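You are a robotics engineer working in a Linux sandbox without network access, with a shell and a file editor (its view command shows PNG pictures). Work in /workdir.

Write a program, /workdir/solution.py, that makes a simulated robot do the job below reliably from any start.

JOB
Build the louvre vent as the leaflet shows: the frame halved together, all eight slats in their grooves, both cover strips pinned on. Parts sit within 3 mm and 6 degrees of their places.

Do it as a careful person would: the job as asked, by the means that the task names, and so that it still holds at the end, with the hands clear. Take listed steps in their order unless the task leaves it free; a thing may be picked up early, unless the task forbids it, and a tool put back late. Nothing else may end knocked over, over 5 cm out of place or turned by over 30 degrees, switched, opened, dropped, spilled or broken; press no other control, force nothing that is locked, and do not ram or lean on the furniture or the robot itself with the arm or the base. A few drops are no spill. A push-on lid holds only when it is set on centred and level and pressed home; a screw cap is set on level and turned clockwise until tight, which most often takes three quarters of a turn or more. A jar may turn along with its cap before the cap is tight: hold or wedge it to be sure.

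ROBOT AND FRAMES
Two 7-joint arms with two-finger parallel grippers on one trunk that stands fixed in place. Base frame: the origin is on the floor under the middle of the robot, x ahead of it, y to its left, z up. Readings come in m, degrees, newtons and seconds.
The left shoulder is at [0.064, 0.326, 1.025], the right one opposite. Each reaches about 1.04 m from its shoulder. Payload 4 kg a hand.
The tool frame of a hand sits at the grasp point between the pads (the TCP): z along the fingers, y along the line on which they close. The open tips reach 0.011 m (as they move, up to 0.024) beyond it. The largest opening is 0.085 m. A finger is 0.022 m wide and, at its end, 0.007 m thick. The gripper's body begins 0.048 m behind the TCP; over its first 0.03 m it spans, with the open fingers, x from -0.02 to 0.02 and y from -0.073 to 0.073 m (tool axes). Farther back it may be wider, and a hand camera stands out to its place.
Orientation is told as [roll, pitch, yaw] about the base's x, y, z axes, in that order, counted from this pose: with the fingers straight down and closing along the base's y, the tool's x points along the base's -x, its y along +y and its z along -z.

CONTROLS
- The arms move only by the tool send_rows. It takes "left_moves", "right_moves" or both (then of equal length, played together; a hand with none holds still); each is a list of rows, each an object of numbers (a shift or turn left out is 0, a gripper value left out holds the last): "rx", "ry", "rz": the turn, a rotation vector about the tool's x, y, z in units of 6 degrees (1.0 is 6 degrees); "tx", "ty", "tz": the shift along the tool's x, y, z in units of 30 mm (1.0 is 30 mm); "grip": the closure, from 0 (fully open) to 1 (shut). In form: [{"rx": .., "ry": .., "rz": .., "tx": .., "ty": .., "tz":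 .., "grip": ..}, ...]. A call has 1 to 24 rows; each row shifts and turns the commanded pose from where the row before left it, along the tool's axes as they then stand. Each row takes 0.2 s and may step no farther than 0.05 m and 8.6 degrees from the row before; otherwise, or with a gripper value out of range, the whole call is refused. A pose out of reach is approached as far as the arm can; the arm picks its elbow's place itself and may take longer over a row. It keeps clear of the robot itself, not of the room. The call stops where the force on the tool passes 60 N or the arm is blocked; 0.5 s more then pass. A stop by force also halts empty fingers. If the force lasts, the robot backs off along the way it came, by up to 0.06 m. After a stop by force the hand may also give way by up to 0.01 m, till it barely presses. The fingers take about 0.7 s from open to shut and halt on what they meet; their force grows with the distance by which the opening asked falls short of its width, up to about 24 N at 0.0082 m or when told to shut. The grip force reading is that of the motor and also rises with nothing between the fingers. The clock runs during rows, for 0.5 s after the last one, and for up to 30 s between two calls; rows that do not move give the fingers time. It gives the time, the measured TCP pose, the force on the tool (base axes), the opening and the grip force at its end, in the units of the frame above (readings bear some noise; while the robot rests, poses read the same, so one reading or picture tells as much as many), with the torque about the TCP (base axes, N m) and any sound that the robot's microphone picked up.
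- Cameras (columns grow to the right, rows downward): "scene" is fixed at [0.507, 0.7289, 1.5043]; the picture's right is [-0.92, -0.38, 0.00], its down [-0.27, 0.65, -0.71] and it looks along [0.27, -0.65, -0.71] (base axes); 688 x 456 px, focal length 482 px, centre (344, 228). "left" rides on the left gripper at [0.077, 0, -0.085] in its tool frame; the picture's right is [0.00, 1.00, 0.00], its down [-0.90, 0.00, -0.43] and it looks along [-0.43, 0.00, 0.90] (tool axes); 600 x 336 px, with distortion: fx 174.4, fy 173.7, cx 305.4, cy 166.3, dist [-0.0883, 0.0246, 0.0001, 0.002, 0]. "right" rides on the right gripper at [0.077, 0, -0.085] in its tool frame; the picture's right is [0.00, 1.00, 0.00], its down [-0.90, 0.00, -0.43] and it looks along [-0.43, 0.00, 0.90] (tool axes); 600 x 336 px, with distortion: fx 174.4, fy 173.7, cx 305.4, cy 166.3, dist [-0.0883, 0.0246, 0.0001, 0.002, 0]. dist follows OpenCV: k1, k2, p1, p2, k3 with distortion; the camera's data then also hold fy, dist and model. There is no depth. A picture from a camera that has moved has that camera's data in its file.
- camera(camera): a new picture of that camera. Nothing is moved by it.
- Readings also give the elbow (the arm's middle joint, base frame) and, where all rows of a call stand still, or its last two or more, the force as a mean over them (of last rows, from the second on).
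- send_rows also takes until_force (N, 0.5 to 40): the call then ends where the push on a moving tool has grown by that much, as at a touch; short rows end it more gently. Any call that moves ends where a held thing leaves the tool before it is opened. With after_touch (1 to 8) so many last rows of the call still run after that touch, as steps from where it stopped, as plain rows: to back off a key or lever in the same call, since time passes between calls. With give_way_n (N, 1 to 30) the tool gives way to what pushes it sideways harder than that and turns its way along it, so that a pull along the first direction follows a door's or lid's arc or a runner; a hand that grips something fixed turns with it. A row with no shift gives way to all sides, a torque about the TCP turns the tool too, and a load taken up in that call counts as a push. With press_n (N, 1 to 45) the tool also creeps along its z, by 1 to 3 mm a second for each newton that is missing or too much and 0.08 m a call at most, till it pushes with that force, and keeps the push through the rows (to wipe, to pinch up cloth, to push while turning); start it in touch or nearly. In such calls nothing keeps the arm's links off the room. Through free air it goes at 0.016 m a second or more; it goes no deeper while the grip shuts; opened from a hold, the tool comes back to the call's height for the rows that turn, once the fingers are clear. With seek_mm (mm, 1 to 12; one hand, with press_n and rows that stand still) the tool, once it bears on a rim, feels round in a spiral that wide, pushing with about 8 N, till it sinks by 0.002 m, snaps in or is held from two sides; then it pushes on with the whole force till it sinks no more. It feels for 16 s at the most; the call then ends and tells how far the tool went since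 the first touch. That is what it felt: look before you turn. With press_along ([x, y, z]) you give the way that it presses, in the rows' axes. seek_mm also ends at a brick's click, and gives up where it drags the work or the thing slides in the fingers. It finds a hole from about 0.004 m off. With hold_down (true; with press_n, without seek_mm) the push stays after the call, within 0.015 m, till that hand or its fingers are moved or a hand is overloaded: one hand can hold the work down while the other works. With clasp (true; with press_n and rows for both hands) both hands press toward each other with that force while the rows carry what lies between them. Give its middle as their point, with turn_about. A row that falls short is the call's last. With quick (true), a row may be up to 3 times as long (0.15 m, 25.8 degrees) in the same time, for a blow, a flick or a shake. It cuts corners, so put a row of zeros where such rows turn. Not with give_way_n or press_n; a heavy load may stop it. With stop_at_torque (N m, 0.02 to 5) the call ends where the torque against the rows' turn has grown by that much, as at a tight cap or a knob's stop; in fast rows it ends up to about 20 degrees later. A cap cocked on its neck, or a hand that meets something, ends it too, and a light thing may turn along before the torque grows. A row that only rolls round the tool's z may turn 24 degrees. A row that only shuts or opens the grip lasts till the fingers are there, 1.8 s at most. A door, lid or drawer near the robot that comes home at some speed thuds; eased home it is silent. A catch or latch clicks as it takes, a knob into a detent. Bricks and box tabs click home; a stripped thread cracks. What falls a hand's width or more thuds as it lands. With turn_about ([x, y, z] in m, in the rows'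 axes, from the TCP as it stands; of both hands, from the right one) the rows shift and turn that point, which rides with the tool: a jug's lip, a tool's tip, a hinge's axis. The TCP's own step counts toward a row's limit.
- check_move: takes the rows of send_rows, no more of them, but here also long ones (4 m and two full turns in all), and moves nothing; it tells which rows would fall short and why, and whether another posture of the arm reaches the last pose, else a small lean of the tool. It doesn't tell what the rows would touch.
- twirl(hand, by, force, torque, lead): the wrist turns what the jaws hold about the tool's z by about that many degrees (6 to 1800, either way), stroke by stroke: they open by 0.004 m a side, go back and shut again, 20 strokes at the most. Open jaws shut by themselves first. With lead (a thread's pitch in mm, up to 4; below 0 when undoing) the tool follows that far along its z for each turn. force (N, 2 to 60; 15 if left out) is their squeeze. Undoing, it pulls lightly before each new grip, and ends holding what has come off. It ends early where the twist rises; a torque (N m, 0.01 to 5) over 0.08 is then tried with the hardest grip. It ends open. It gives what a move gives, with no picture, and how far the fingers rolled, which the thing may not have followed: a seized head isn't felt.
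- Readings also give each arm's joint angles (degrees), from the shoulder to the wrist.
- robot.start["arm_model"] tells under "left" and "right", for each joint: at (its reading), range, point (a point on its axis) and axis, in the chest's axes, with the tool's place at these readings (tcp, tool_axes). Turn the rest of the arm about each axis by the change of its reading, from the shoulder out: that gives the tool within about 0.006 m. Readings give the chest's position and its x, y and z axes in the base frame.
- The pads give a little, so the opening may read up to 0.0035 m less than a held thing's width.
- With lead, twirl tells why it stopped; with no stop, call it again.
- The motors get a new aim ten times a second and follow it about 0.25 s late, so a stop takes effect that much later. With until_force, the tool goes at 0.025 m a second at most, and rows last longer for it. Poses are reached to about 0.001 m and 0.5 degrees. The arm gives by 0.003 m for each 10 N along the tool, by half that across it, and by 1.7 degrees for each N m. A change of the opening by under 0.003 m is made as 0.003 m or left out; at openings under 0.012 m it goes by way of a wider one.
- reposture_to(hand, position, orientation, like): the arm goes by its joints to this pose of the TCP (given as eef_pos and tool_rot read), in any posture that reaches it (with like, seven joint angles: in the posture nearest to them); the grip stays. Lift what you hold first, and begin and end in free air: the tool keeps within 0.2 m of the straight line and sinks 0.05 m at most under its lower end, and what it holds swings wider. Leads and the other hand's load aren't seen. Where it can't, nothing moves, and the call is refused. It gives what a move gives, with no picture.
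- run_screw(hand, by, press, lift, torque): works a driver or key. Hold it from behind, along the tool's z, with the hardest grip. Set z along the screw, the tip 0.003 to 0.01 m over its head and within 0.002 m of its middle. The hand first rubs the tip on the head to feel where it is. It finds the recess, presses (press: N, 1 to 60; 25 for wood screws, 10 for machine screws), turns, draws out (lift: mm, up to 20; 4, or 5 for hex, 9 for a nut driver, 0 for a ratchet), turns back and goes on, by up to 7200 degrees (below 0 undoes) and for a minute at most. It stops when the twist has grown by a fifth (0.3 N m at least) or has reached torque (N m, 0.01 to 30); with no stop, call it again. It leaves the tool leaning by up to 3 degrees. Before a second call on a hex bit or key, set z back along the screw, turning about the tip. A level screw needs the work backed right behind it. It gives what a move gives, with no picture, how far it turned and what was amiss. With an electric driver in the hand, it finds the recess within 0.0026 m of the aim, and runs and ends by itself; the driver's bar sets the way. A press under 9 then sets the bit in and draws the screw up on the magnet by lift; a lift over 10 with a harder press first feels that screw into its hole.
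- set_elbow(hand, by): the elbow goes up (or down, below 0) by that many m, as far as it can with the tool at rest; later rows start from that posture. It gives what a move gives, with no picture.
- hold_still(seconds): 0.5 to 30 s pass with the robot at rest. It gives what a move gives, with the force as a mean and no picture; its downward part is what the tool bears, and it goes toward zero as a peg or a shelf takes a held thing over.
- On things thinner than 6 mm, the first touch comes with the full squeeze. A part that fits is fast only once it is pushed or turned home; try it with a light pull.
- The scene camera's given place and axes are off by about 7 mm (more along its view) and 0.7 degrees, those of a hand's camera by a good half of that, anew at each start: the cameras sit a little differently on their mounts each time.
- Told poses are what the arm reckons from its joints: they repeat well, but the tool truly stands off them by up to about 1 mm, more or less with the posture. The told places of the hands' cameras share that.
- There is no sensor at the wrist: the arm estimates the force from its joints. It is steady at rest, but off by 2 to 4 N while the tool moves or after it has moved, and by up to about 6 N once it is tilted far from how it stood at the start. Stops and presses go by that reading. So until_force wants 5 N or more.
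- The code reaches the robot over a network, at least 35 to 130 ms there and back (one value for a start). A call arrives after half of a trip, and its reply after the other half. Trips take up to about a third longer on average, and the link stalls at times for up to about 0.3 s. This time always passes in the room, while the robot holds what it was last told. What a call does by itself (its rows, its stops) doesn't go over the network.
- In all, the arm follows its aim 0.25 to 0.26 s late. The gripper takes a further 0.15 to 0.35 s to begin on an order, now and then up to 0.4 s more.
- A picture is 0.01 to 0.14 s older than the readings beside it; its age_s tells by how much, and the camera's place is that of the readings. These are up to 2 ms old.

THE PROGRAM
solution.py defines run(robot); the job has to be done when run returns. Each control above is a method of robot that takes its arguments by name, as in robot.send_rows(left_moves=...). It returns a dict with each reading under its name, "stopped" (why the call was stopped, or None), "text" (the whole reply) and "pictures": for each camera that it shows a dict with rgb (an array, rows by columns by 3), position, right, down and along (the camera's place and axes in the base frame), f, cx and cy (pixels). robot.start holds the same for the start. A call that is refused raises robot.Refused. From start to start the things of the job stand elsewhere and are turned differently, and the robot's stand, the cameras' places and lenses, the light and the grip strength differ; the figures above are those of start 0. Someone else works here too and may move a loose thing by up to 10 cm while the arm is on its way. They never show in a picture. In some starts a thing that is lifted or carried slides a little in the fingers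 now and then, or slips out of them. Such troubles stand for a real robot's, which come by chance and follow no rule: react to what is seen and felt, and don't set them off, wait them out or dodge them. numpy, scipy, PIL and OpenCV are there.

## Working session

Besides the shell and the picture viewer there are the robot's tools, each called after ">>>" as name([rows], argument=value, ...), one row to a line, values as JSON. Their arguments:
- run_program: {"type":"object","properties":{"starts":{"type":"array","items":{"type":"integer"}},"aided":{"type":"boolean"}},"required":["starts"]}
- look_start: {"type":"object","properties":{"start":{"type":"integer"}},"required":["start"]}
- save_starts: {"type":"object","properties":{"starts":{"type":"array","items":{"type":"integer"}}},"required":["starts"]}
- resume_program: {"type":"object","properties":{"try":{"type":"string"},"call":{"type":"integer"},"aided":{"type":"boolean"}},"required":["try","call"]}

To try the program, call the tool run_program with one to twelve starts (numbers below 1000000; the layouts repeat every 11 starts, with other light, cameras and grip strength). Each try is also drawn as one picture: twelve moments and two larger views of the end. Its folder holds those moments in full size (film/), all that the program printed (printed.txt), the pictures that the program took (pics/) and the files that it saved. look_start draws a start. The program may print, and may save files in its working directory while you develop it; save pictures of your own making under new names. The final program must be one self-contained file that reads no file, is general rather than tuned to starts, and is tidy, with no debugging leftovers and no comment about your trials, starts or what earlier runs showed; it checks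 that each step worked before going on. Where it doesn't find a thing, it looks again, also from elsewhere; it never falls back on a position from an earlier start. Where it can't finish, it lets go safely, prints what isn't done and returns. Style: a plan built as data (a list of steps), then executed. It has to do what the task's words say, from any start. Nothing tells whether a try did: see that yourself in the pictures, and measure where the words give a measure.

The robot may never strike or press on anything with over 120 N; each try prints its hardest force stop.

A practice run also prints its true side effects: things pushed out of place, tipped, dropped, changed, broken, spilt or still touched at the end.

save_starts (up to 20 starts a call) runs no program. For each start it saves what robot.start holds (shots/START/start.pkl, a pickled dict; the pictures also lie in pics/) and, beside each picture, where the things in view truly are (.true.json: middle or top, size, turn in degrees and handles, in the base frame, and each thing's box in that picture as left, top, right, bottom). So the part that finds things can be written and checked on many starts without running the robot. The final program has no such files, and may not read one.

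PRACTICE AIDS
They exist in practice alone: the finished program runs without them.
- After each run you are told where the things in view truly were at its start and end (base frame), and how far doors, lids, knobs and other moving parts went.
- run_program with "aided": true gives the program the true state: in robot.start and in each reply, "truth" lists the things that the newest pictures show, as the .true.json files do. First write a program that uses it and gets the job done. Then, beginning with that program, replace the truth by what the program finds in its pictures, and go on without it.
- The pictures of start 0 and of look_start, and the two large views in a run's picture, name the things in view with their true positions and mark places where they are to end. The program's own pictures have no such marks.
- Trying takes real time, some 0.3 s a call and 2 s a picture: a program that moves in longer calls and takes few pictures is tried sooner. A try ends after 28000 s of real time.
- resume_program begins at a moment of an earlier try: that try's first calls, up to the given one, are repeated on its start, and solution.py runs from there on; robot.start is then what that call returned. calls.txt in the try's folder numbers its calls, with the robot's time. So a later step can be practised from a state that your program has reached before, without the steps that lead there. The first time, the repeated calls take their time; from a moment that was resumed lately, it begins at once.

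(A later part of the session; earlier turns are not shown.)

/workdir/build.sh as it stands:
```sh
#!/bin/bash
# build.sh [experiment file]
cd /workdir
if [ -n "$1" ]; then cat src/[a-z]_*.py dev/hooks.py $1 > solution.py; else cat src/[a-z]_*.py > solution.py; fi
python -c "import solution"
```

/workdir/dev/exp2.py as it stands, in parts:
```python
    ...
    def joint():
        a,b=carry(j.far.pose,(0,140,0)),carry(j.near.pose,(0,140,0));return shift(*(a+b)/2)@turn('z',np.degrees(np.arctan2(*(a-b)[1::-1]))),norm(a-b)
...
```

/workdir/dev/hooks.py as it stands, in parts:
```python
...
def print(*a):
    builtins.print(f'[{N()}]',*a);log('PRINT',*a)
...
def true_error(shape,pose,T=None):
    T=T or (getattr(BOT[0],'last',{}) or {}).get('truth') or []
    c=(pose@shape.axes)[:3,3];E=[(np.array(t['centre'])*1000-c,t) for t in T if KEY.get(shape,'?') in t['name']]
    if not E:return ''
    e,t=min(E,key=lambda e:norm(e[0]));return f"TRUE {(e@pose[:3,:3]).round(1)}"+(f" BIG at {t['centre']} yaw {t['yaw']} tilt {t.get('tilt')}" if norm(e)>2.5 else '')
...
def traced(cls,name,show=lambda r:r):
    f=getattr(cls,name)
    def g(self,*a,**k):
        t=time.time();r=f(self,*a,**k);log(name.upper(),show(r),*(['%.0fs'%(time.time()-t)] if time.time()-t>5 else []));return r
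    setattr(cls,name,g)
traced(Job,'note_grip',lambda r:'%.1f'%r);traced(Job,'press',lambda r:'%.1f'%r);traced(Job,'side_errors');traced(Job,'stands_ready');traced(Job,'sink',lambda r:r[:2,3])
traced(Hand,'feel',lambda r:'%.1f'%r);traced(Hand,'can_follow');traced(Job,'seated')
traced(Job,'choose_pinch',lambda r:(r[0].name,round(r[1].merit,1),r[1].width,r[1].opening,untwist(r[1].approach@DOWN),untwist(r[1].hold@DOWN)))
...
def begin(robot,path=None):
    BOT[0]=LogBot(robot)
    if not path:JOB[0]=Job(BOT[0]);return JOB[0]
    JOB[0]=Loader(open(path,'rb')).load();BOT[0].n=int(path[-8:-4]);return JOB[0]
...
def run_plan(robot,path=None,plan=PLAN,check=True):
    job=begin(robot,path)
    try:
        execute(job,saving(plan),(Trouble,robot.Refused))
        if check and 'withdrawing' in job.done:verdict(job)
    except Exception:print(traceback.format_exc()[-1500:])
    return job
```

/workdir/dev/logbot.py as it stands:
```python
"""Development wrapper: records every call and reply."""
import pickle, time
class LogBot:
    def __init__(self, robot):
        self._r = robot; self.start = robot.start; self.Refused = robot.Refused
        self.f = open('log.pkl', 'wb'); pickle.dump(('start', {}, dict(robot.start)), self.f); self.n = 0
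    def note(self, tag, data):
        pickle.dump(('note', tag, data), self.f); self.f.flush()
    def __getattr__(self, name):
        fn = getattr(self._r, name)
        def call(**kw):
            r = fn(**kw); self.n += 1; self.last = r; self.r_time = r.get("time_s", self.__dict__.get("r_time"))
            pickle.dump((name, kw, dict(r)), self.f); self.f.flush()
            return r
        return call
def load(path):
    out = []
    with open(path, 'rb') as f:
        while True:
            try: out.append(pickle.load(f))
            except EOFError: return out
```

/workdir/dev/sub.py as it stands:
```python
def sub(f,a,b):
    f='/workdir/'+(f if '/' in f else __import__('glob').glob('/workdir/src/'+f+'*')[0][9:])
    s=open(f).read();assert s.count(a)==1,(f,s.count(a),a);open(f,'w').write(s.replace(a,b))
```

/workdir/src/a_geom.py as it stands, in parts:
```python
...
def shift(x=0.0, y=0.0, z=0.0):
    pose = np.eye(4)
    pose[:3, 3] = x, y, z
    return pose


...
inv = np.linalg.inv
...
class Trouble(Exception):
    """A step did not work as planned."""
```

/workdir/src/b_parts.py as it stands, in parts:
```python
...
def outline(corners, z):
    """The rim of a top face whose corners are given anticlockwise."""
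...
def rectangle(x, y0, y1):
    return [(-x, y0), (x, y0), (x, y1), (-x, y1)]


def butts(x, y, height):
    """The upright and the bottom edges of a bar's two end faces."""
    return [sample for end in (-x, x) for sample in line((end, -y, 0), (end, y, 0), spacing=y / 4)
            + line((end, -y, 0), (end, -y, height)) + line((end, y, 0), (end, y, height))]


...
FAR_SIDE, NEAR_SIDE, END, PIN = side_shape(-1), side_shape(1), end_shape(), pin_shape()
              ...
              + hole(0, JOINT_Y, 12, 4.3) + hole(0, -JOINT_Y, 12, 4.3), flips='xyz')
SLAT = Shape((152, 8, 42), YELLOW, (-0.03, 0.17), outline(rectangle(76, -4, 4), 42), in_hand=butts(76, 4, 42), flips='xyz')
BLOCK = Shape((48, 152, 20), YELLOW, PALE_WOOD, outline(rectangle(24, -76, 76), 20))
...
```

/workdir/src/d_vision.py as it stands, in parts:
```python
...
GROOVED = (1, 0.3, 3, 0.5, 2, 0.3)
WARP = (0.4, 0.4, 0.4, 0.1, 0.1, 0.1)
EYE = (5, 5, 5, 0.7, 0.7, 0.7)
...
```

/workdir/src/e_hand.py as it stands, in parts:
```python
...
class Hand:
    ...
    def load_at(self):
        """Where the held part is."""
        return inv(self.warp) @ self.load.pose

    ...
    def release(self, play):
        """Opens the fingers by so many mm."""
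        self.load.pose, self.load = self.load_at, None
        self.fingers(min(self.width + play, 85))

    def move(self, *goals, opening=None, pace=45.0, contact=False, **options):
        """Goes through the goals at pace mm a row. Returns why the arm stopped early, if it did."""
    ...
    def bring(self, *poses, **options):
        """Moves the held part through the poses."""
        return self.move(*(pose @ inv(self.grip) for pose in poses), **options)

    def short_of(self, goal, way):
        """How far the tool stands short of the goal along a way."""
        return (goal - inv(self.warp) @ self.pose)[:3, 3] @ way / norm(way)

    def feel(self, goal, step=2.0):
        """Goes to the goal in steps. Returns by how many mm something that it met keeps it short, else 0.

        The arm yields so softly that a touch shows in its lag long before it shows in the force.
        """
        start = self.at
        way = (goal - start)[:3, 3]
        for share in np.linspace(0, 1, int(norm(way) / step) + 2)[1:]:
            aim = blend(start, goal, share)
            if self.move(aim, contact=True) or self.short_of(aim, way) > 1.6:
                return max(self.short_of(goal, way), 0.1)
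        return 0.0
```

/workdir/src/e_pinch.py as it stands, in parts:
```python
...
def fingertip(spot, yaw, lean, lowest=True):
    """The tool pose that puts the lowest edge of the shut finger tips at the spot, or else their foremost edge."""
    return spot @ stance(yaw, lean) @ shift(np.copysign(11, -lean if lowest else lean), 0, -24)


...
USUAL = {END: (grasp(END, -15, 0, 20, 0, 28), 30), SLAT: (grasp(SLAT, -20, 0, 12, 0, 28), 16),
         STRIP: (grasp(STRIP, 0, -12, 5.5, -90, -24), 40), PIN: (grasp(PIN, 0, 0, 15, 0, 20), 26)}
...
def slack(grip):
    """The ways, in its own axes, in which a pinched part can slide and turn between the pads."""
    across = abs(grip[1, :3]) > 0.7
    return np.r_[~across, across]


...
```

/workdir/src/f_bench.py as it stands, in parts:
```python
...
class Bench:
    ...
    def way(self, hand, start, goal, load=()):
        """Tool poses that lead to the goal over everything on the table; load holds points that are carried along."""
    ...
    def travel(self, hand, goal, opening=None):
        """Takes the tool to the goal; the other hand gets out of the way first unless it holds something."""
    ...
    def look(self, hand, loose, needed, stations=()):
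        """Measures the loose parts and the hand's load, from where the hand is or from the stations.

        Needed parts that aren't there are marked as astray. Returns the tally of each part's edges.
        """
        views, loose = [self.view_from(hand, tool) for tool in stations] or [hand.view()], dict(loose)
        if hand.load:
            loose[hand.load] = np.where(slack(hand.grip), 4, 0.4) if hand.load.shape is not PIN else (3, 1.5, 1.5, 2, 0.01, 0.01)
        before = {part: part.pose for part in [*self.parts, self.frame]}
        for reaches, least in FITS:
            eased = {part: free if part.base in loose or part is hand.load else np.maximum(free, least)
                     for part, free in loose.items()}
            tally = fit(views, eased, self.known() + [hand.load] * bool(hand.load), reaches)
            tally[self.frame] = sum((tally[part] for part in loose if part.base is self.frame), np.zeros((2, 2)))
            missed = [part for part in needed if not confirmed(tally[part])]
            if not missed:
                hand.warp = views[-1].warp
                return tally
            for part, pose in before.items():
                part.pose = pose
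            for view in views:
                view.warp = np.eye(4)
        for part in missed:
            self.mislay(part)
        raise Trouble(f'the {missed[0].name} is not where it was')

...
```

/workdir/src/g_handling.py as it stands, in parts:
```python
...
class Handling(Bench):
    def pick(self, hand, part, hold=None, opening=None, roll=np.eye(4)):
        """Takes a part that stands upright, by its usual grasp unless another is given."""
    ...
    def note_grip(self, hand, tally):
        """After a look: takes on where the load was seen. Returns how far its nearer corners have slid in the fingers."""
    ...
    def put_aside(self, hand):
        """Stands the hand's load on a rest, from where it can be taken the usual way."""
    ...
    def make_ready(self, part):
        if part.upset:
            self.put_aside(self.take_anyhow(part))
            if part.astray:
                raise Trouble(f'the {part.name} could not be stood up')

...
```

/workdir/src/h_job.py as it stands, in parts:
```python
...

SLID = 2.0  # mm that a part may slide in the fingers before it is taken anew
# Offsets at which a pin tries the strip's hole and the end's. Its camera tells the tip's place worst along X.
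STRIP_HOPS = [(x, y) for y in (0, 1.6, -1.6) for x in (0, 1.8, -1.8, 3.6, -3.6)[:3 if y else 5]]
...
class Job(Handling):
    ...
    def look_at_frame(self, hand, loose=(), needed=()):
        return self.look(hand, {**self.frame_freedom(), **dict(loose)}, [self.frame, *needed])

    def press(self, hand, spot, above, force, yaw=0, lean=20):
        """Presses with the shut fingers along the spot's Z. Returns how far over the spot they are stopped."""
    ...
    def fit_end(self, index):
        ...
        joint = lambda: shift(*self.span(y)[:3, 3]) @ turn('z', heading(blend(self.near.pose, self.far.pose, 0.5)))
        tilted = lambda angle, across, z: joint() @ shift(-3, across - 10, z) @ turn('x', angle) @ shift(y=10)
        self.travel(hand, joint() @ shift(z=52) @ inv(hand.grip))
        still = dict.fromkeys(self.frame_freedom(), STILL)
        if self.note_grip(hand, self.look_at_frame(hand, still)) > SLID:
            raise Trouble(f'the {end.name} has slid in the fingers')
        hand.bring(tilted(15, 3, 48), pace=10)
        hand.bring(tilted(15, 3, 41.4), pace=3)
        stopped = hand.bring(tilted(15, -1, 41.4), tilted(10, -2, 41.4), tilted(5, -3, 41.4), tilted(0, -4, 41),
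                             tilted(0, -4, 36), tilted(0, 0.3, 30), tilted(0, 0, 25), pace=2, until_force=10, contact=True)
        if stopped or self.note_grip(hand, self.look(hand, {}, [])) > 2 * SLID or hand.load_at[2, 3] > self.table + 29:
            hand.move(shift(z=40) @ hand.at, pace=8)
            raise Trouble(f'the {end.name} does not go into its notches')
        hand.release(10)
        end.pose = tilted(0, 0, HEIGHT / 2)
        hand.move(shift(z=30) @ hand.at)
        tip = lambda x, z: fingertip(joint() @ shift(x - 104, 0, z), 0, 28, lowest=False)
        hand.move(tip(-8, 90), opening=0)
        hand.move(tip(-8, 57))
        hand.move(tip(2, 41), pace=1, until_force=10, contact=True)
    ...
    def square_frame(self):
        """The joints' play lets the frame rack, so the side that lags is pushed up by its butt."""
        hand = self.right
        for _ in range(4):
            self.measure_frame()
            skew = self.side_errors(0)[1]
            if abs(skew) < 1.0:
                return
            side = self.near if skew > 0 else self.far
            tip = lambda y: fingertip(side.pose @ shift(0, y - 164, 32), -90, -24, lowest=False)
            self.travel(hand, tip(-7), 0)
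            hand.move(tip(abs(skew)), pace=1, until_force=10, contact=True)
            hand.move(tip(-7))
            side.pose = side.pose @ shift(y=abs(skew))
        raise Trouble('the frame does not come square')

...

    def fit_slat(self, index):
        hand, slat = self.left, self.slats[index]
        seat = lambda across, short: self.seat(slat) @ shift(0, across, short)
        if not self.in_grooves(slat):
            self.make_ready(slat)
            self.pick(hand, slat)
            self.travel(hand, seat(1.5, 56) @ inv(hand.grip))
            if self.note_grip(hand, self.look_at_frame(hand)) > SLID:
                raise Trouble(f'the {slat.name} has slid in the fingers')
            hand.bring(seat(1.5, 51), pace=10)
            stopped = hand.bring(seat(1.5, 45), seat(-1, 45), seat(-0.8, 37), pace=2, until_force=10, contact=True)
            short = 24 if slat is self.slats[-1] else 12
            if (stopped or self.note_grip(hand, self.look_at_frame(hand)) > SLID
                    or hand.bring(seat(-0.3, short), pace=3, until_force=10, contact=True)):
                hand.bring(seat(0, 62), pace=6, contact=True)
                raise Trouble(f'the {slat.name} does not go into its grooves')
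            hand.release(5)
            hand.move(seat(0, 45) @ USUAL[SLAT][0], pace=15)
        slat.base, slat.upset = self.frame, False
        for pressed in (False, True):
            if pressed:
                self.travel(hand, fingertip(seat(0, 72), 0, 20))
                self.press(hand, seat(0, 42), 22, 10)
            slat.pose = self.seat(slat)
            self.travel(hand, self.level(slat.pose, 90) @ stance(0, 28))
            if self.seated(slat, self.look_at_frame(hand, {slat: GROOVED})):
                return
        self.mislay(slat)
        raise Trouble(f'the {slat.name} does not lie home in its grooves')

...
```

View /workdir/v/a.png

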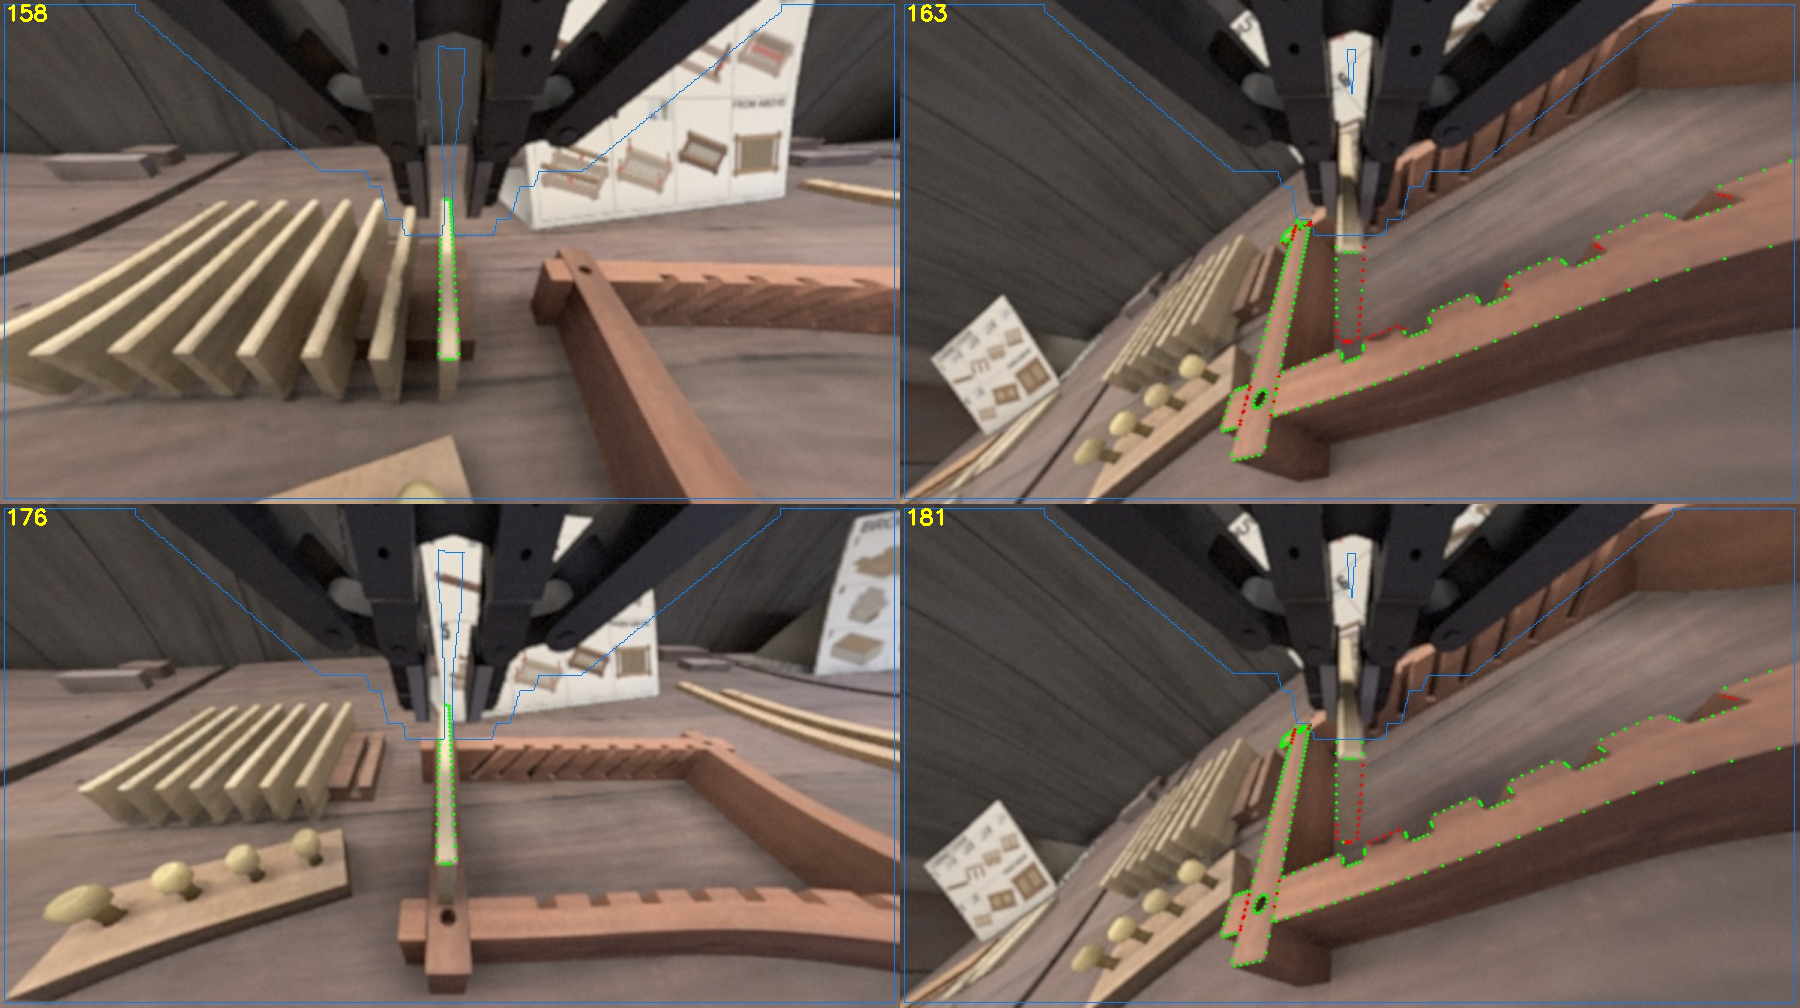

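```bash
cd /workdir && python - <<'E'
import sys;sys.path.insert(0,'dev')
from sub import sub
sub('b_','''outline(rectangle(76, -4, 4), 42), in_hand=butts(76, 4, 42), flips='xyz')''','''outline(rectangle(76, -4, 4), 42), flips='xyz')''')
sub('f_','''            loose[hand.load] = np.where(slack(hand.grip), 4, 0.4) if hand.load.shape is not PIN else (3, 1.5, 1.5, 2, 0.01, 0.01)
''','''            loose[hand.load] = IN_HAND.get(hand.load.shape, np.where(slack(hand.grip), 4, 0.4))
''')
sub('d_v','''WARP = (0.4''','''IN_HAND = {SLAT: (0.01, 0.4, 4, 0.01, 0.01, 0.01), PIN: (3, 1.5, 1.5, 2, 0.01, 0.01)}  # little of these shows
WARP = (0.4''')
sub('h_','''            if abs(skew) < 1.0:''','''            if abs(skew) < 1.4:''')
sub('h_','''hand.move(tip(abs(skew)), pace=1''','''hand.move(tip(abs(skew) + 1), pace=1''')
E
cat > dev/res.py <<'E'
def run(robot):
    job=begin(robot,'/workdir/runs/022_start3/state0155.pkl')
    hand,slat=job.left,job.slats[0]
    for dxs in ((0,1,2,3),(-1,-2,-3,-4)):
        job.pick(hand,slat)
        for dx in dxs:
            seat = lambda across, short: job.seat(slat) @ shift(dx, across, short)
            if dx==dxs[0]:job.travel(hand, seat(1.5, 56) @ inv(hand.grip))
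            else:hand.bring(seat(1.5,56),pace=10)
            a=job.note_grip(hand, job.look_at_frame(hand))
            hand.bring(seat(1.5, 51), pace=10)
            stopped = hand.bring(seat(1.5, 45), seat(-1, 45), seat(-0.8, 37), pace=2, until_force=10, contact=True)
            lag=hand.short_of(seat(-.8,37)@inv(hand.grip),-seat(0,0)[:3,2])
            b=job.note_grip(hand, job.look_at_frame(hand))
            print('dx',dx,'slid %.1f %.1f'%(a,b),'lag %.1f'%lag,stopped,true_error(SLAT,job.seat(slat)@shift(0,0,37)))
            hand.bring(seat(0, 56), pace=6, contact=True)
            if b>SLID:break
        job.put_aside(hand)
E
./build.sh dev/res.py
```

```text
(no output)
```

>>> resume_program(try="022_start3", call=155, aided=true)

```text
start 3: the program ran to its end; ended at 318 s after 79 calls; force stops 0; side effects: none; picture: runs/023_start3/film.png
truly, at the start (base frame, m): far vent side middle [0.775, 0.002, 0.762], turned -91.0 degrees; near vent side middle [0.631, -0.016, 0.762], turned -90.0 degrees; vent end middle [0.732, -0.232, 0.762], turned -86.0 degrees; cover strip middle [0.811, -0.351, 0.746], turned 1.0 degrees; vent end middle [0.739, -0.277, 0.762], turned -89.0 degrees; cover strip middle [0.767, -0.419, 0.746], turned 4.0 degrees; louvre slat middle [0.778, 0.46, 0.769], turned -94.0 degrees; louvre slat middle [0.776, 0.431, 0.769], turned -94.0 degrees; louvre slat middle [0.774, 0.403, 0.769], turned -94.0 degrees; louvre slat middle [0.772, 0.374, 0.769], turned -94.0 degrees; louvre slat middle [0.77, 0.345, 0.769], turned -94.0 degrees; louvre slat middle [0.768, 0.316, 0.769], turned -94.0 degrees; louvre slat middle [0.766, 0.287, 0.769], turned -94.0 degrees; louvre slat middle [0.764, 0.258, 0.769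], turned -94.0 degrees; headed pin middle [0.613, 0.386, 0.769], turned -76.0 degrees; headed pin middle [0.623, 0.349, 0.769], turned -76.0 degrees
truly, at the end (base frame, m): far vent side middle [0.732, 0.032, 0.762], turned -96.0 degrees; near vent side middle [0.572, 0.049, 0.762], turned -96.0 degrees; vent end middle [0.666, 0.18, 0.762], turned -96.0 degrees; cover strip middle [0.811, -0.351, 0.746], turned 1.0 degrees; vent end middle [0.638, -0.099, 0.762], turned -96.0 degrees; cover strip middle [0.767, -0.419, 0.746], turned 4.0 degrees; louvre slat middle [0.778, 0.46, 0.769], turned -94.0 degrees; louvre slat middle [0.776, 0.431, 0.769], turned -94.0 degrees; louvre slat middle [0.774, 0.403, 0.769], turned -94.0 degrees; louvre slat middle [0.772, 0.374, 0.769], turned -94.0 degrees; louvre slat middle [0.77, 0.345, 0.769], turned -94.0 degrees; louvre slat middle [0.768, 0.316, 0.769], turned -94.0 degrees; louvre slat middle [0.766, 0.287, 0.769], turned -94.0 degrees; louvre slat middle [0.667, 0.18, 0.805], turned -96.0 degrees; headed pin middle [0.613, 0.386, 0.769], turned -76.0 degrees; headed pin middle [0.623, 0.349, 0.769], turned -76.0 degrees
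[166] dx 0 slid 0.8 0.9 lag 0.1 None TRUE [ 1.  -1.2  0.4]
[172] dx 1 slid 0.9 0.9 lag 0.0 None TRUE [ 1.  -1.2  0.4]
[178] dx 2 slid 1.0 1.5 lag 5.7 None TRUE [2.4 0.1 6.8] BIG at [0.662, 0.118, 0.8] yaw -95.0 tilt 36
[184] dx 3 slid 1.5 1.6 lag 5.2 None TRUE [5.3 0.5 6.6] BIG at [0.665, 0.118, 0.8] yaw -95.0 tilt 36
[206] dx -1 slid 0.6 0.7 lag -0.4 None TRUE [-1.1 -0.8  0.1]
[212] dx -2 slid 0.7 0.4 lag 1.2 None TRUE [-1.1 -0.6  1.2]
[218] dx -3 slid 0.5 0.9 lag 8.0 stopped in row 11 (left hand): the force on the tool changed by as much as was asked; the commanded pose now lies on the row's line, as far along as the tool got TRUE [-2.6 -0.1  7. ] BIG at [0.657, 0.117, 0.8] yaw -96.0 tilt 35
[224] dx -4 slid 0.9 2.3 lag 6.8 None TRUE [-3.8  0.1  5.5] BIG at [0.656, 0.118, 0.799] yaw -96.0 tilt 35
```

```bash
cd /workdir && python - <<'E'
import sys;sys.path.insert(0,'dev')
from sub import sub
sub('h_','''            self.make_ready(slat)
            self.pick(hand, slat)
            self.travel(hand, seat(1.5, 56) @ inv(hand.grip))
            if self.note_grip(hand, self.look_at_frame(hand)) > SLID:
                raise Trouble(f'the {slat.name} has slid in the fingers')
            hand.bring(seat(1.5, 51), pace=10)
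            stopped = hand.bring(seat(1.5, 45), seat(-1, 45), seat(-0.8, 37), pace=2, until_force=10, contact=True)
            short = 24 if slat is self.slats[-1] else 12
            if (stopped or self.note_grip(hand, self.look_at_frame(hand)) > SLID
                    or hand.bring(seat(-0.3, short), pace=3, until_force=10, contact=True)):
                hand.bring(seat(0, 62), pace=6, contact=True)
                raise Trouble(f'the {slat.name} does not go into its grooves')
            hand.release(5)
            hand.move(seat(0, 45) @ USUAL[SLAT][0], pace=15)
        slat.base, slat.upset = self.frame, False
        for pressed in (False, True):
            if pressed:
                self.travel(hand, fingertip(seat(0, 72), 0, 20))
                self.press(hand, seat(0, 42), 22, 10)
''','''            self.make_ready(slat)
            self.pick(hand, slat)
            self.slide_in(hand, slat)
        slat.base, slat.upset = self.frame, False
        for pressed in (False, True):
            if pressed:
                self.travel(hand, fingertip(self.seat(slat) @ shift(z=72), 0, 20))
                self.press(hand, self.seat(slat) @ shift(z=42), 22, 10)
''')
sub('h_','''    def fit_slat(self, index):
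        hand, slat = self.left, self.slats[index]
        seat = lambda across, short: self.seat(slat) @ shift(0, across, short)
''','''    def slide_in(self, hand, slat):
        """Lays the held slat against the lower lips of its grooves and slides it down them."""
        self.travel(hand, self.seat(slat) @ shift(0, 1.5, 56) @ inv(hand.grip))
        if self.note_grip(hand, self.look_at_frame(hand)) > SLID:
            raise Trouble(f'the {slat.name} has slid in the fingers')
        for hop in SLAT_HOPS:
            seat = lambda across, short: self.seat(slat) @ shift(hop, across, short)
            hand.bring(seat(1.5, 51), pace=10)
            if (hand.ease(seat(1.5, 45), seat(-1, 45), seat(-0.8, 38))
                    and hand.ease(seat(-0.3, 24 if slat is self.slats[-1] else 12))):
                hand.release(5)
                hand.move(seat(0, 45) @ inv(hand.grip), pace=15)
                return
            hand.bring(seat(0, 56), pace=6)
        raise Trouble(f'the {slat.name} does not go into its grooves')

    def fit_slat(self, index):
        hand, slat = self.left, self.slats[index]
''')
sub('h_','''SLID = 2.0  # mm that a part may slide in the fingers before it is taken anew
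''','''SLID = 2.5  # mm that a part may slide in the fingers before it is taken anew
SLAT_HOPS = (0, -2, 2, -4, 4)  # offsets along its length at which a slat tries its grooves
''')
sub('e_h','''    def feel(self, goal''','''    def ease(self, *poses):
        """Eases the held part through the poses into a joint. Returns whether it went all the way."""
        tools = [self.at, *(pose @ inv(self.grip) for pose in poses)]
        stopped = self.move(*tools[1:], pace=2.5, until_force=10, contact=True)
        return not stopped and self.short_of(tools[-1], (tools[-1] - tools[-2])[:3, 3]) < 2.5

    def feel(self, goal''')
sub('h_','''        stopped = hand.bring(tilted(15, -1, 41.4), tilted(10, -2, 41.4), tilted(5, -3, 41.4), tilted(0, -4, 41),
                             tilted(0, -4, 36), tilted(0, 0.3, 30), tilted(0, 0, 25), pace=2, until_force=10, contact=True)
        if stopped or self.note_grip(hand, self.look(hand, {}, [])) > 2 * SLID or hand.load_at[2, 3] > self.table + 29:
''','''        entered = hand.ease(tilted(15, -1, 41.4), tilted(10, -2, 41.4), tilted(5, -3, 41.4), tilted(0, -4, 41),
                            tilted(0, -4, 36), tilted(0, 0.3, 30), tilted(0, 0, 25))
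        if not entered or self.note_grip(hand, self.look(hand, {}, [])) > 2 * SLID:
''')
sub('dev/hooks.py',"traced(Hand,'feel',","traced(Hand,'ease');traced(Hand,'feel',")
E
cat > dev/res.py <<'E'
def run(robot):run_plan(robot,'/workdir/runs/022_start3/state0155.pkl')
E
./build.sh dev/res.py
```

```text
(no output)
```

>>> resume_program(try="022_start3", call=155, aided=true)

```text
start 3: the program ran to its end; ended at 1196 s after 493 calls; force stops 0; side effects: none; picture: runs/024_start3/film.png
truly, at the start (base frame, m): far vent side middle [0.775, 0.002, 0.762], turned -91.0 degrees; near vent side middle [0.631, -0.016, 0.762], turned -90.0 degrees; vent end middle [0.732, -0.232, 0.762], turned -86.0 degrees; cover strip middle [0.811, -0.351, 0.746], turned 1.0 degrees; vent end middle [0.739, -0.277, 0.762], turned -89.0 degrees; cover strip middle [0.767, -0.419, 0.746], turned 4.0 degrees; louvre slat middle [0.778, 0.46, 0.769], turned -94.0 degrees; louvre slat middle [0.776, 0.431, 0.769], turned -94.0 degrees; louvre slat middle [0.774, 0.403, 0.769], turned -94.0 degrees; louvre slat middle [0.772, 0.374, 0.769], turned -94.0 degrees; louvre slat middle [0.77, 0.345, 0.769], turned -94.0 degrees; louvre slat middle [0.768, 0.316, 0.769], turned -94.0 degrees; louvre slat middle [0.766, 0.287, 0.769], turned -94.0 degrees; louvre slat middle [0.764, 0.258, 0.769], turned -94.0 degrees; headed pin middle [0.613, 0.386, 0.769], turned -76.0 degrees; headed pin middle [0.623, 0.349, 0.769], turned -76.0 degrees
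truly, at the end (base frame, m): far vent side middle [0.685, 0.153, 0.762], turned -104.0 degrees; near vent side middle [0.53, 0.193, 0.762], turned -104.0 degrees; vent end middle [0.641, 0.309, 0.762], turned -104.0 degrees; cover strip middle [0.811, -0.351, 0.746], turned 1.0 degrees; vent end middle [0.574, 0.037, 0.762], turned -104.0 degrees; cover strip middle [0.767, -0.419, 0.746], turned 4.0 degrees; louvre slat middle [0.576, 0.037, 0.805], turned 75.0 degrees; louvre slat middle [0.59, 0.103, 0.764], turned -104.0 degrees; louvre slat middle [0.597, 0.131, 0.764], turned -104.0 degrees; louvre slat middle [0.604, 0.159, 0.764], turned -104.0 degrees; louvre slat middle [0.611, 0.187, 0.764], turned -104.0 degrees; louvre slat middle [0.618, 0.215, 0.764], turned -104.0 degrees; louvre slat middle [0.625, 0.243, 0.764], turned -104.0 degrees; louvre slat middle [0.631, 0.272, 0.764], turned -104.0 degrees; headed pin middle [0.607, 0.453, 0.769], turned -55.0 degrees; headed pin middle [0.623, 0.425, 0.769], turned -53.0 degrees
[267] slat 8: the frame is not where it was
[320] slat 8: the frame is not where it was
[369] slat 8: the slat 8 is not where it was
[421] slat 8: the frame is not where it was
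[475] slat 8: the slat 8 was not caught
[548] slat 8: the frame is not where it was
[582] slat 8: the frame is not where it was
[635] slat 8: the frame is not where it was
[648] Not done: slat 8, checking the slats, squaring the louvre, cover strip 1, cover strip 2, pin 1, pin 2, pin 3, pin 4, last check, withdrawing
```

```bash
cd /workdir && grep -v "  move" runs/024_start3/dev.txt | grep -v "   frame\|   end \|near side" | cut -c1-170 | head -150
```

```text
[155] ---- begin slat 1
[158] fit left 1 warp [ 0.    0.06 -0.05 -0.03 -0.    0.  ] ((6, 4, 2.5, 2),)
[158]        slat 1  [-0.2   0.11  0.   -0.   -0.   -0.15] [[32, 40], [5, 5]]  TRUE [ 0.7 -0.1  0.6]
[163] fit left 1 warp [ 0.17  0.18 -0.12  0.07 -0.04  0.02] ((6, 4, 2.5, 2),)
[163]        far side  [ 0.6   0.81 -0.   -0.    0.    0.04] [[8, 9], [8, 13]]  TRUE [-0.2 -1.1  0.1]
[163]        slat 1 HELD [ 0.   0.8 -1.  -0.  -0.  -0. ] [[3, 4], [3, 3]] missed TRUE [ 0.8 -1.2  1. ]
[163] NOTE_GRIP 1.3
[165] EASE False
[168] EASE True
[169] EASE True
[173] fit left 1 warp [-0.    0.03 -0.03  0.11  0.01  0.02] ((6, 4, 2.5, 2),)
[173]        far side  [-0.35  0.07 -0.   -0.    0.   -0.11] [[99, 104], [30, 59]]  TRUE [ 0.  -0.2  0.1]
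[173]        slat 1  [-0.12  0.   -0.57 -0.46  0.1  -0.13] [[31, 33], [0, 0]]  TRUE [-0.4 -0.6  0.8]
[173] SEATED True
[173] ==== slat 1
[173] ---- begin slat 2
[175] fit left 1 warp [ 0.01  0.06 -0.03 -0.02  0.   -0.  ] ((6, 4, 2.5, 2),)
[175]        slat 2  [ 0.37  0.32  0.   -0.   -0.   -0.04] [[37, 40], [5, 5]]  TRUE [0.4 0.  0.6]
[180] fit left 1 warp [ 0.13  0.15 -0.11  0.1  -0.07  0.02] ((6, 4, 2.5, 2),)
[180]        far side  [ 0.05  0.08 -0.   -0.    0.    0.12] [[16, 17], [10, 15]]  TRUE [-0.  -0.3  0.1]
[180]        slat 2 HELD [ 0.    0.73 -1.2  -0.   -0.   -0.  ] [[3, 4], [3, 3]] missed TRUE [ 0.5 -0.3  0.7]
[180] NOTE_GRIP 1.4
[182] EASE True
[183] EASE True
[187] fit left 1 warp [-0.    0.11 -0.08  0.04  0.03  0.04] ((6, 4, 2.5, 2),)
[187]        far side  [-0.19  0.18 -0.    0.    0.   -0.09] [[93, 95], [30, 65]] missed TRUE [ 0.2 -0.4  0.1]
[187]        slat 2  [-0.03  0.1  -0.52 -0.56 -0.21 -0.13] [[31, 32], [0, 0]]  TRUE [ 0.8 -0.7  0.7]
[187] SEATED True
[187] ==== slat 2
[187] ---- begin slat 3
[189] fit left 1 warp [ 0.01  0.03 -0.02 -0.02  0.    0.  ] ((6, 4, 2.5, 2),)
[189]        slat 3  [ 0.01  0.41  0.   -0.   -0.   -0.16] [[32, 40], [5, 5]]  TRUE [0.8 0.  0.6]
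[194] fit left 1 warp [ 0.29  0.33 -0.24  0.08 -0.07 -0.01] ((6, 4, 2.5, 2),)
[194]        far side  [ 0.16  0.67 -0.   -0.    0.    0.06] [[30, 30], [10, 21]] missed TRUE [ 0.  -1.1  0.1]
[194]        slat 3 HELD [-0.    0.15 -0.42 -0.   -0.   -0.  ] [[0, 2], [3, 3]] missed TRUE [ 0.4 -0.2  0.2]
[194] NOTE_GRIP 0.4
[196] EASE True
[197] EASE True
[201] fit left 1 warp [-0.    0.22 -0.16  0.06  0.06  0.09] ((6, 4, 2.5, 2),)
[201]        far side  [-0.1  -0.31 -0.    0.    0.   -0.04] [[87, 89], [35, 60]]  TRUE [ 0.1 -0.8  0.1]
[201]        slat 3  [-0.01  0.1  -0.26 -0.65 -0.21 -0.09] [[33, 33], [0, 0]]  TRUE [ 0.6 -1.4  0.9]
[201] SEATED True
[201] ==== slat 3
[201] ---- begin slat 4
[203] fit left 1 warp [ 0.01  0.09 -0.06 -0.03  0.    0.  ] ((6, 4, 2.5, 2),)
[203]        slat 4  [ 0.21  0.64  0.   -0.   -0.   -0.34] [[30, 40], [5, 5]]  TRUE [0.8 0.1 0.6]
[208] fit left 1 warp [ 0.22  0.26 -0.19  0.07 -0.06 -0.  ] ((6, 4, 2.5, 2),)
[208]        far side  [-0.    0.72 -0.   -0.    0.    0.11] [[42, 44], [15, 27]]  TRUE [ 0.1 -1.5  0.1]
[208]        slat 4 HELD [ 0.    0.3  -0.27 -0.    0.   -0.  ] [[1, 2], [3, 3]] missed TRUE [ 0.8 -0.4  0.5]
[208] NOTE_GRIP 0.4
[210] EASE False
[213] EASE True
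[214] EASE True 5s
[218] fit left 1 warp [-0.    0.01 -0.01  0.02  0.04  0.06] ((6, 4, 2.5, 2),)
[218]        far side  [-0.04 -0.2  -0.    0.   -0.   -0.16] [[88, 91], [37, 61]]  TRUE [ 0.  -0.3  0.1]
[218]        slat 4  [ 0.06 -0.   -0.19 -0.53 -0.24 -0.18] [[32, 33], [0, 0]]  TRUE [-0.6 -0.7  0.5]
[218] SEATED True
[218] ==== slat 4
[218] ---- begin slat 5
[220] fit left 1 warp [ 0.01  0.06 -0.05 -0.03  0.   -0.  ] ((6, 4, 2.5, 2),)
[220]        slat 5  [-0.08  0.62  0.   -0.   -0.   -0.09] [[34, 40], [5, 5]]  TRUE [1.2 0.2 0.6]
[225] fit left 1 warp [ 0.07  0.06 -0.06  0.05 -0.01  0.03] ((6, 4, 2.5, 2),)
[225]        far side  [-0.6   1.15 -0.    0.    0.    0.12] [[52, 58], [16, 33]] missed TRUE [ 0.6 -1.5  0.1]
[225]        slat 5 HELD [ 0.    0.41 -0.19 -0.    0.   -0.  ] [[1, 2], [3, 3]] missed TRUE [ 0.9 -0.   0.7]
[225] NOTE_GRIP 0.5
[227] EASE True
[228] EASE True 6s
[232] fit left 1 warp [-0.    0.12 -0.08  0.01  0.04  0.05] ((6, 4, 2.5, 2),)
[232]        far side  [ 0.32 -0.17 -0.   -0.   -0.   -0.07] [[87, 90], [39, 61]]  TRUE [ 0.3 -1.3  0.1]
[232]        slat 5  [ 0.35  0.1   0.1  -0.54 -0.57 -0.12] [[33, 33], [0, 0]]  TRUE [ 0.6 -1.3  0.5]
[232] SEATED True
[232] ==== slat 5
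[232] ---- begin slat 6
[234] fit left 1 warp [ 0.01  0.05 -0.04 -0.02  0.   -0.  ] ((6, 4, 2.5, 2),)
[234]        slat 6  [-0.09  0.73  0.   -0.   -0.   -0.09] [[40, 41], [4, 4]]  TRUE [1.2 0.4 0.6]
[239] fit left 1 warp [-0.08 -0.1   0.06  0.08 -0.04  0.04] ((6, 4, 2.5, 2),)
[239]        far side  [-0.38  1.07 -0.    0.    0.    0.1 ] [[63, 72], [18, 39]] missed TRUE [ 0.7 -2.4  0.1]
[239]        slat 6 HELD [ 0.    0.43 -0.17 -0.    0.   -0.  ] [[1, 2], [3, 3]] missed TRUE [ 1.1 -0.5  0.7]
[239] NOTE_GRIP 0.5
[241] EASE True
[242] EASE True 7s
[246] fit left 1 warp [-0.    0.02 -0.01  0.04  0.09  0.12] ((6, 4, 2.5, 2),)
[246]        far side  [ 0.09  0.09 -0.    0.   -0.   -0.04] [[88, 90], [35, 60]]  TRUE [ 0.5 -1.5  0.1]
[246]        slat 6  [ 0.11  0.08  0.29 -0.47 -0.6  -0.09] [[33, 33], [0, 0]]  TRUE [ 0.6 -0.9  0.1]
[246] SEATED True
[246] ==== slat 6
[246] ---- begin slat 7
[248] fit left 1 warp [ 0.02  0.05 -0.03 -0.02  0.   -0.  ] ((6, 4, 2.5, 2),)
[248]        slat 7  [ 0.21  0.96  0.   -0.   -0.    0.07] [[36, 41], [4, 4]]  TRUE [ 1.4 -0.9  0.6]
[253] fit left 1 warp [ 0.35  0.39 -0.3   0.1  -0.    0.11] ((6, 4, 2.5, 2),)
[253]        far side  [-0.55  0.81 -0.    0.    0.    0.11] [[79, 87], [21, 45]] missed TRUE [ 1.  -2.3  0.2] BIG at [0.732, 0.036, 0.762] yaw -96.0 tilt 0
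[253]        slat 7 HELD [ 0.    0.56 -0.32 -0.    0.   -0.  ] [[2, 2], [3, 3]] missed TRUE [ 1.3 -0.9  0.6]
[253] NOTE_GRIP 0.6
[255] EASE True
[256] EASE True 7s
[260] fit left 1 warp [-0.    0.26 -0.18  0.04  0.06  0.09] ((6, 4, 2.5, 2),)
[260]        far side  [ 0.31  0.01 -0.    0.    0.   -0.11] [[88, 90], [33, 60]]  TRUE [ 0.6 -1.3  0.2]
[260]        slat 7  [ 0.22  0.05  0.55 -0.6  -0.68 -0.16] [[31, 33], [0, 0]]  TRUE [ 0.7 -1.4  0.1]
[260] SEATED True
[260] ==== slat 7
[260] ---- begin slat 8
[262] fit left 1 warp [ 0.02 -0.01  0.01  0.01  0.    0.  ] ((6, 4, 2.5, 2),)
[262]        slat 8  [ 0.24  0.92 -0.   -0.    0.   -0.04] [[37, 40], [4, 4]]  TRUE [ 1.3 -0.5  0.6]
[267] fit left 1 warp [ 0.25  0.29 -0.22  0.07  0.03  0.13] ((6, 4, 2.5, 2),)
[267]        far side  [-0.2   0.99 -0.    0.    0.    0.13] [[91, 100], [23, 51]] missed TRUE [ 0.8 -2.3  0.2]
[267]        slat 8 HELD [ 0.    0.56 -1.01 -0.    0.   -0.  ] [[2, 2], [3, 3]] missed TRUE [ 1.1 -0.   0.7]
[267] fit left 1 warp [ 0.25  0.29 -0.21  0.07  0.03  0.13] ((14, 10, 6, 4, 2.5, 2),)
[267]        far side  [-0.2   1.   -0.    0.    0.    0.13] [[91, 100], [23, 51]] missed TRUE [ 0.8 -2.3  0.2]
[267]        slat 8 HELD [ 0.    0.57 -1.01 -0.    0.   -0.  ] [[2, 2], [3, 3]] missed TRUE [ 1.1 -0.   0.7]
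[267] PRINT slat 8: the frame is not where it was
[277] fit left 5 warp [ 0. -0.  0. -0.  0. -0.] ()
[277] SEARCH 5 80000 share 0.17 [652.1   44.79 761.87] tilt 0 7s 
[296] SEARCH 14 250000 share 0.11 [650.42  89.51 761.87] tilt 0 34s 
[306] fit left 5 warp [-0.  0.  0. -0. -0. -0.] ()
[306] SEARCH 5 30000 share 0.21 [646.13  69.69 761.87] tilt 0 5s 
[307] CAN_FOLLOW True
[307] CHOOSE_ROUTE [array([659., 209., 784.])]
[310] FEEL 74.5
[313] ---- begin slat 8
[315] fit left 1 warp [-0.06  0.02 -0.02 -0.   -0.01  0.  ] ((6, 4, 2.5, 2),)
[315]        slat 8  [-0.   -3.49  0.    0.    0.   -0.55] [[36, 41], [0, 5]] missed TRUE [22.8  0.3  0.1] BIG at [0.681, 0.204, 0.805] yaw -95.0 tilt 0
[315] fit left 1 warp [-0.01 -0.06  0.09  0.05 -0.    0.  ] ((14, 10, 6, 4, 2.5, 2),)
[315]        slat 8  [21.17 -3.75 -0.    0.    0.   -0.45] [[37, 37], [6, 6]]  TRUE [1.6 0.4 0.1]
[320] fit left 1 warp [ 0.29  0.3  -0.22  0.13 -0.04  0.09] ((6, 4, 2.5, 2),)
[320]        far side  [-0.42  0.52 -0.    0.    0.   -0.05] [[84, 100], [21, 51]] missed TRUE [ 0.9 -7.1  0.1] BIG at [0.726, 0.06, 0.762] yaw -95.0 tilt 0
[320]        slat 8 HELD [ 0.    0.46  0.12 -0.   -0.   -0.  ] [[4, 4], [3, 3]] missed TRUE [1.4 0.1 0.4]
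[320] fit left 1 warp [ 0.27  0.32 -0.23  0.12 -0.04  0.09] ((14, 10, 6, 4, 2.5, 2),)
[320]        far side  [-0.44  0.59 -0.    0.    0.   -0.05] [[84, 100], [21, 51]] missed TRUE [ 1.  -7.1  0.1] BIG at [0.726, 0.06, 0.762] yaw -95.0 tilt 0
[320]        slat 8 HELD [ 0.    0.47  0.12 -0.   -0.   -0.  ] [[4, 4], [3, 3]] missed TRUE [1.4 0.1 0.4]
[320] PRINT slat 8: the frame is not where it was
[330] fit left 5 warp [ 0.02 -0.    0.    0.    0.   -0.  ] ()
[330] SEARCH 5 80000 share 0.13 [646.12  70.5  761.87] tilt 0 6s 
[349] SEARCH 14 250000 share 0.12 [646.2   94.83 761.87] tilt 0 33s 
[359] fit left 5 warp [ 0. -0.  0. -0. -0.  0.] ()
[359] SEARCH 5 30000 share 0.24 [644.82 100.01 761.87] tilt 0 5s 
[360] CAN_FOLLOW True 12s
[360] CHOOSE_ROUTE [array([656., 240., 784.])] 12s
[364] FEEL 50.6 10s
[367] ---- begin slat 8
[369] fit left 1 warp [-0.02 -0.   -0.    0.   -0.02  0.01] ((6, 4, 2.5, 2),)
[369]        slat 8  [-0.08 -1.22 -0.    0.    0.   -5.07] [[14, 40], [0, 3]] missed TRUE [ 16.9 -20.1 -21.9] BIG at [0.669, 0.216, 0.783] yaw -89.0 tilt 39
[369] fit left 1 warp [ 0.01  0.   -0.    0.    0.   -0.  ] ((14, 10, 6, 4, 2.5, 2),)
[369]        slat 8  [ 0.1   5.41  0.   -0.    0.    0.78] [[6, 33], [0, 3]] missed TRUE [ 14.5 -28.3 -21.9] BIG at [0.669, 0.216, 0.783] yaw -89.0 tilt 39
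[369] PRINT slat 8: the slat 8 is not where it was
[379] fit left 5 warp [-0.15  0.3  -0.13  0.05 -0.09  0.01] ()
[379] SEARCH 5 80000 share 0.25 [669.35 216.34 783.15] tilt 38 7s TRUE [-0.3 -0.4  0.2]
[389] fit left 5 warp [-0.04  0.13 -0.04  0.08 -0.05 -0.02] ()
[389] SEARCH 5 30000 share 0.23 [669.87 216.68 783.12] tilt 38 6s TRUE [-0.7 -0.6  0.6]
[389] STANDS_READY False
[389] ---- begin slat 8
```

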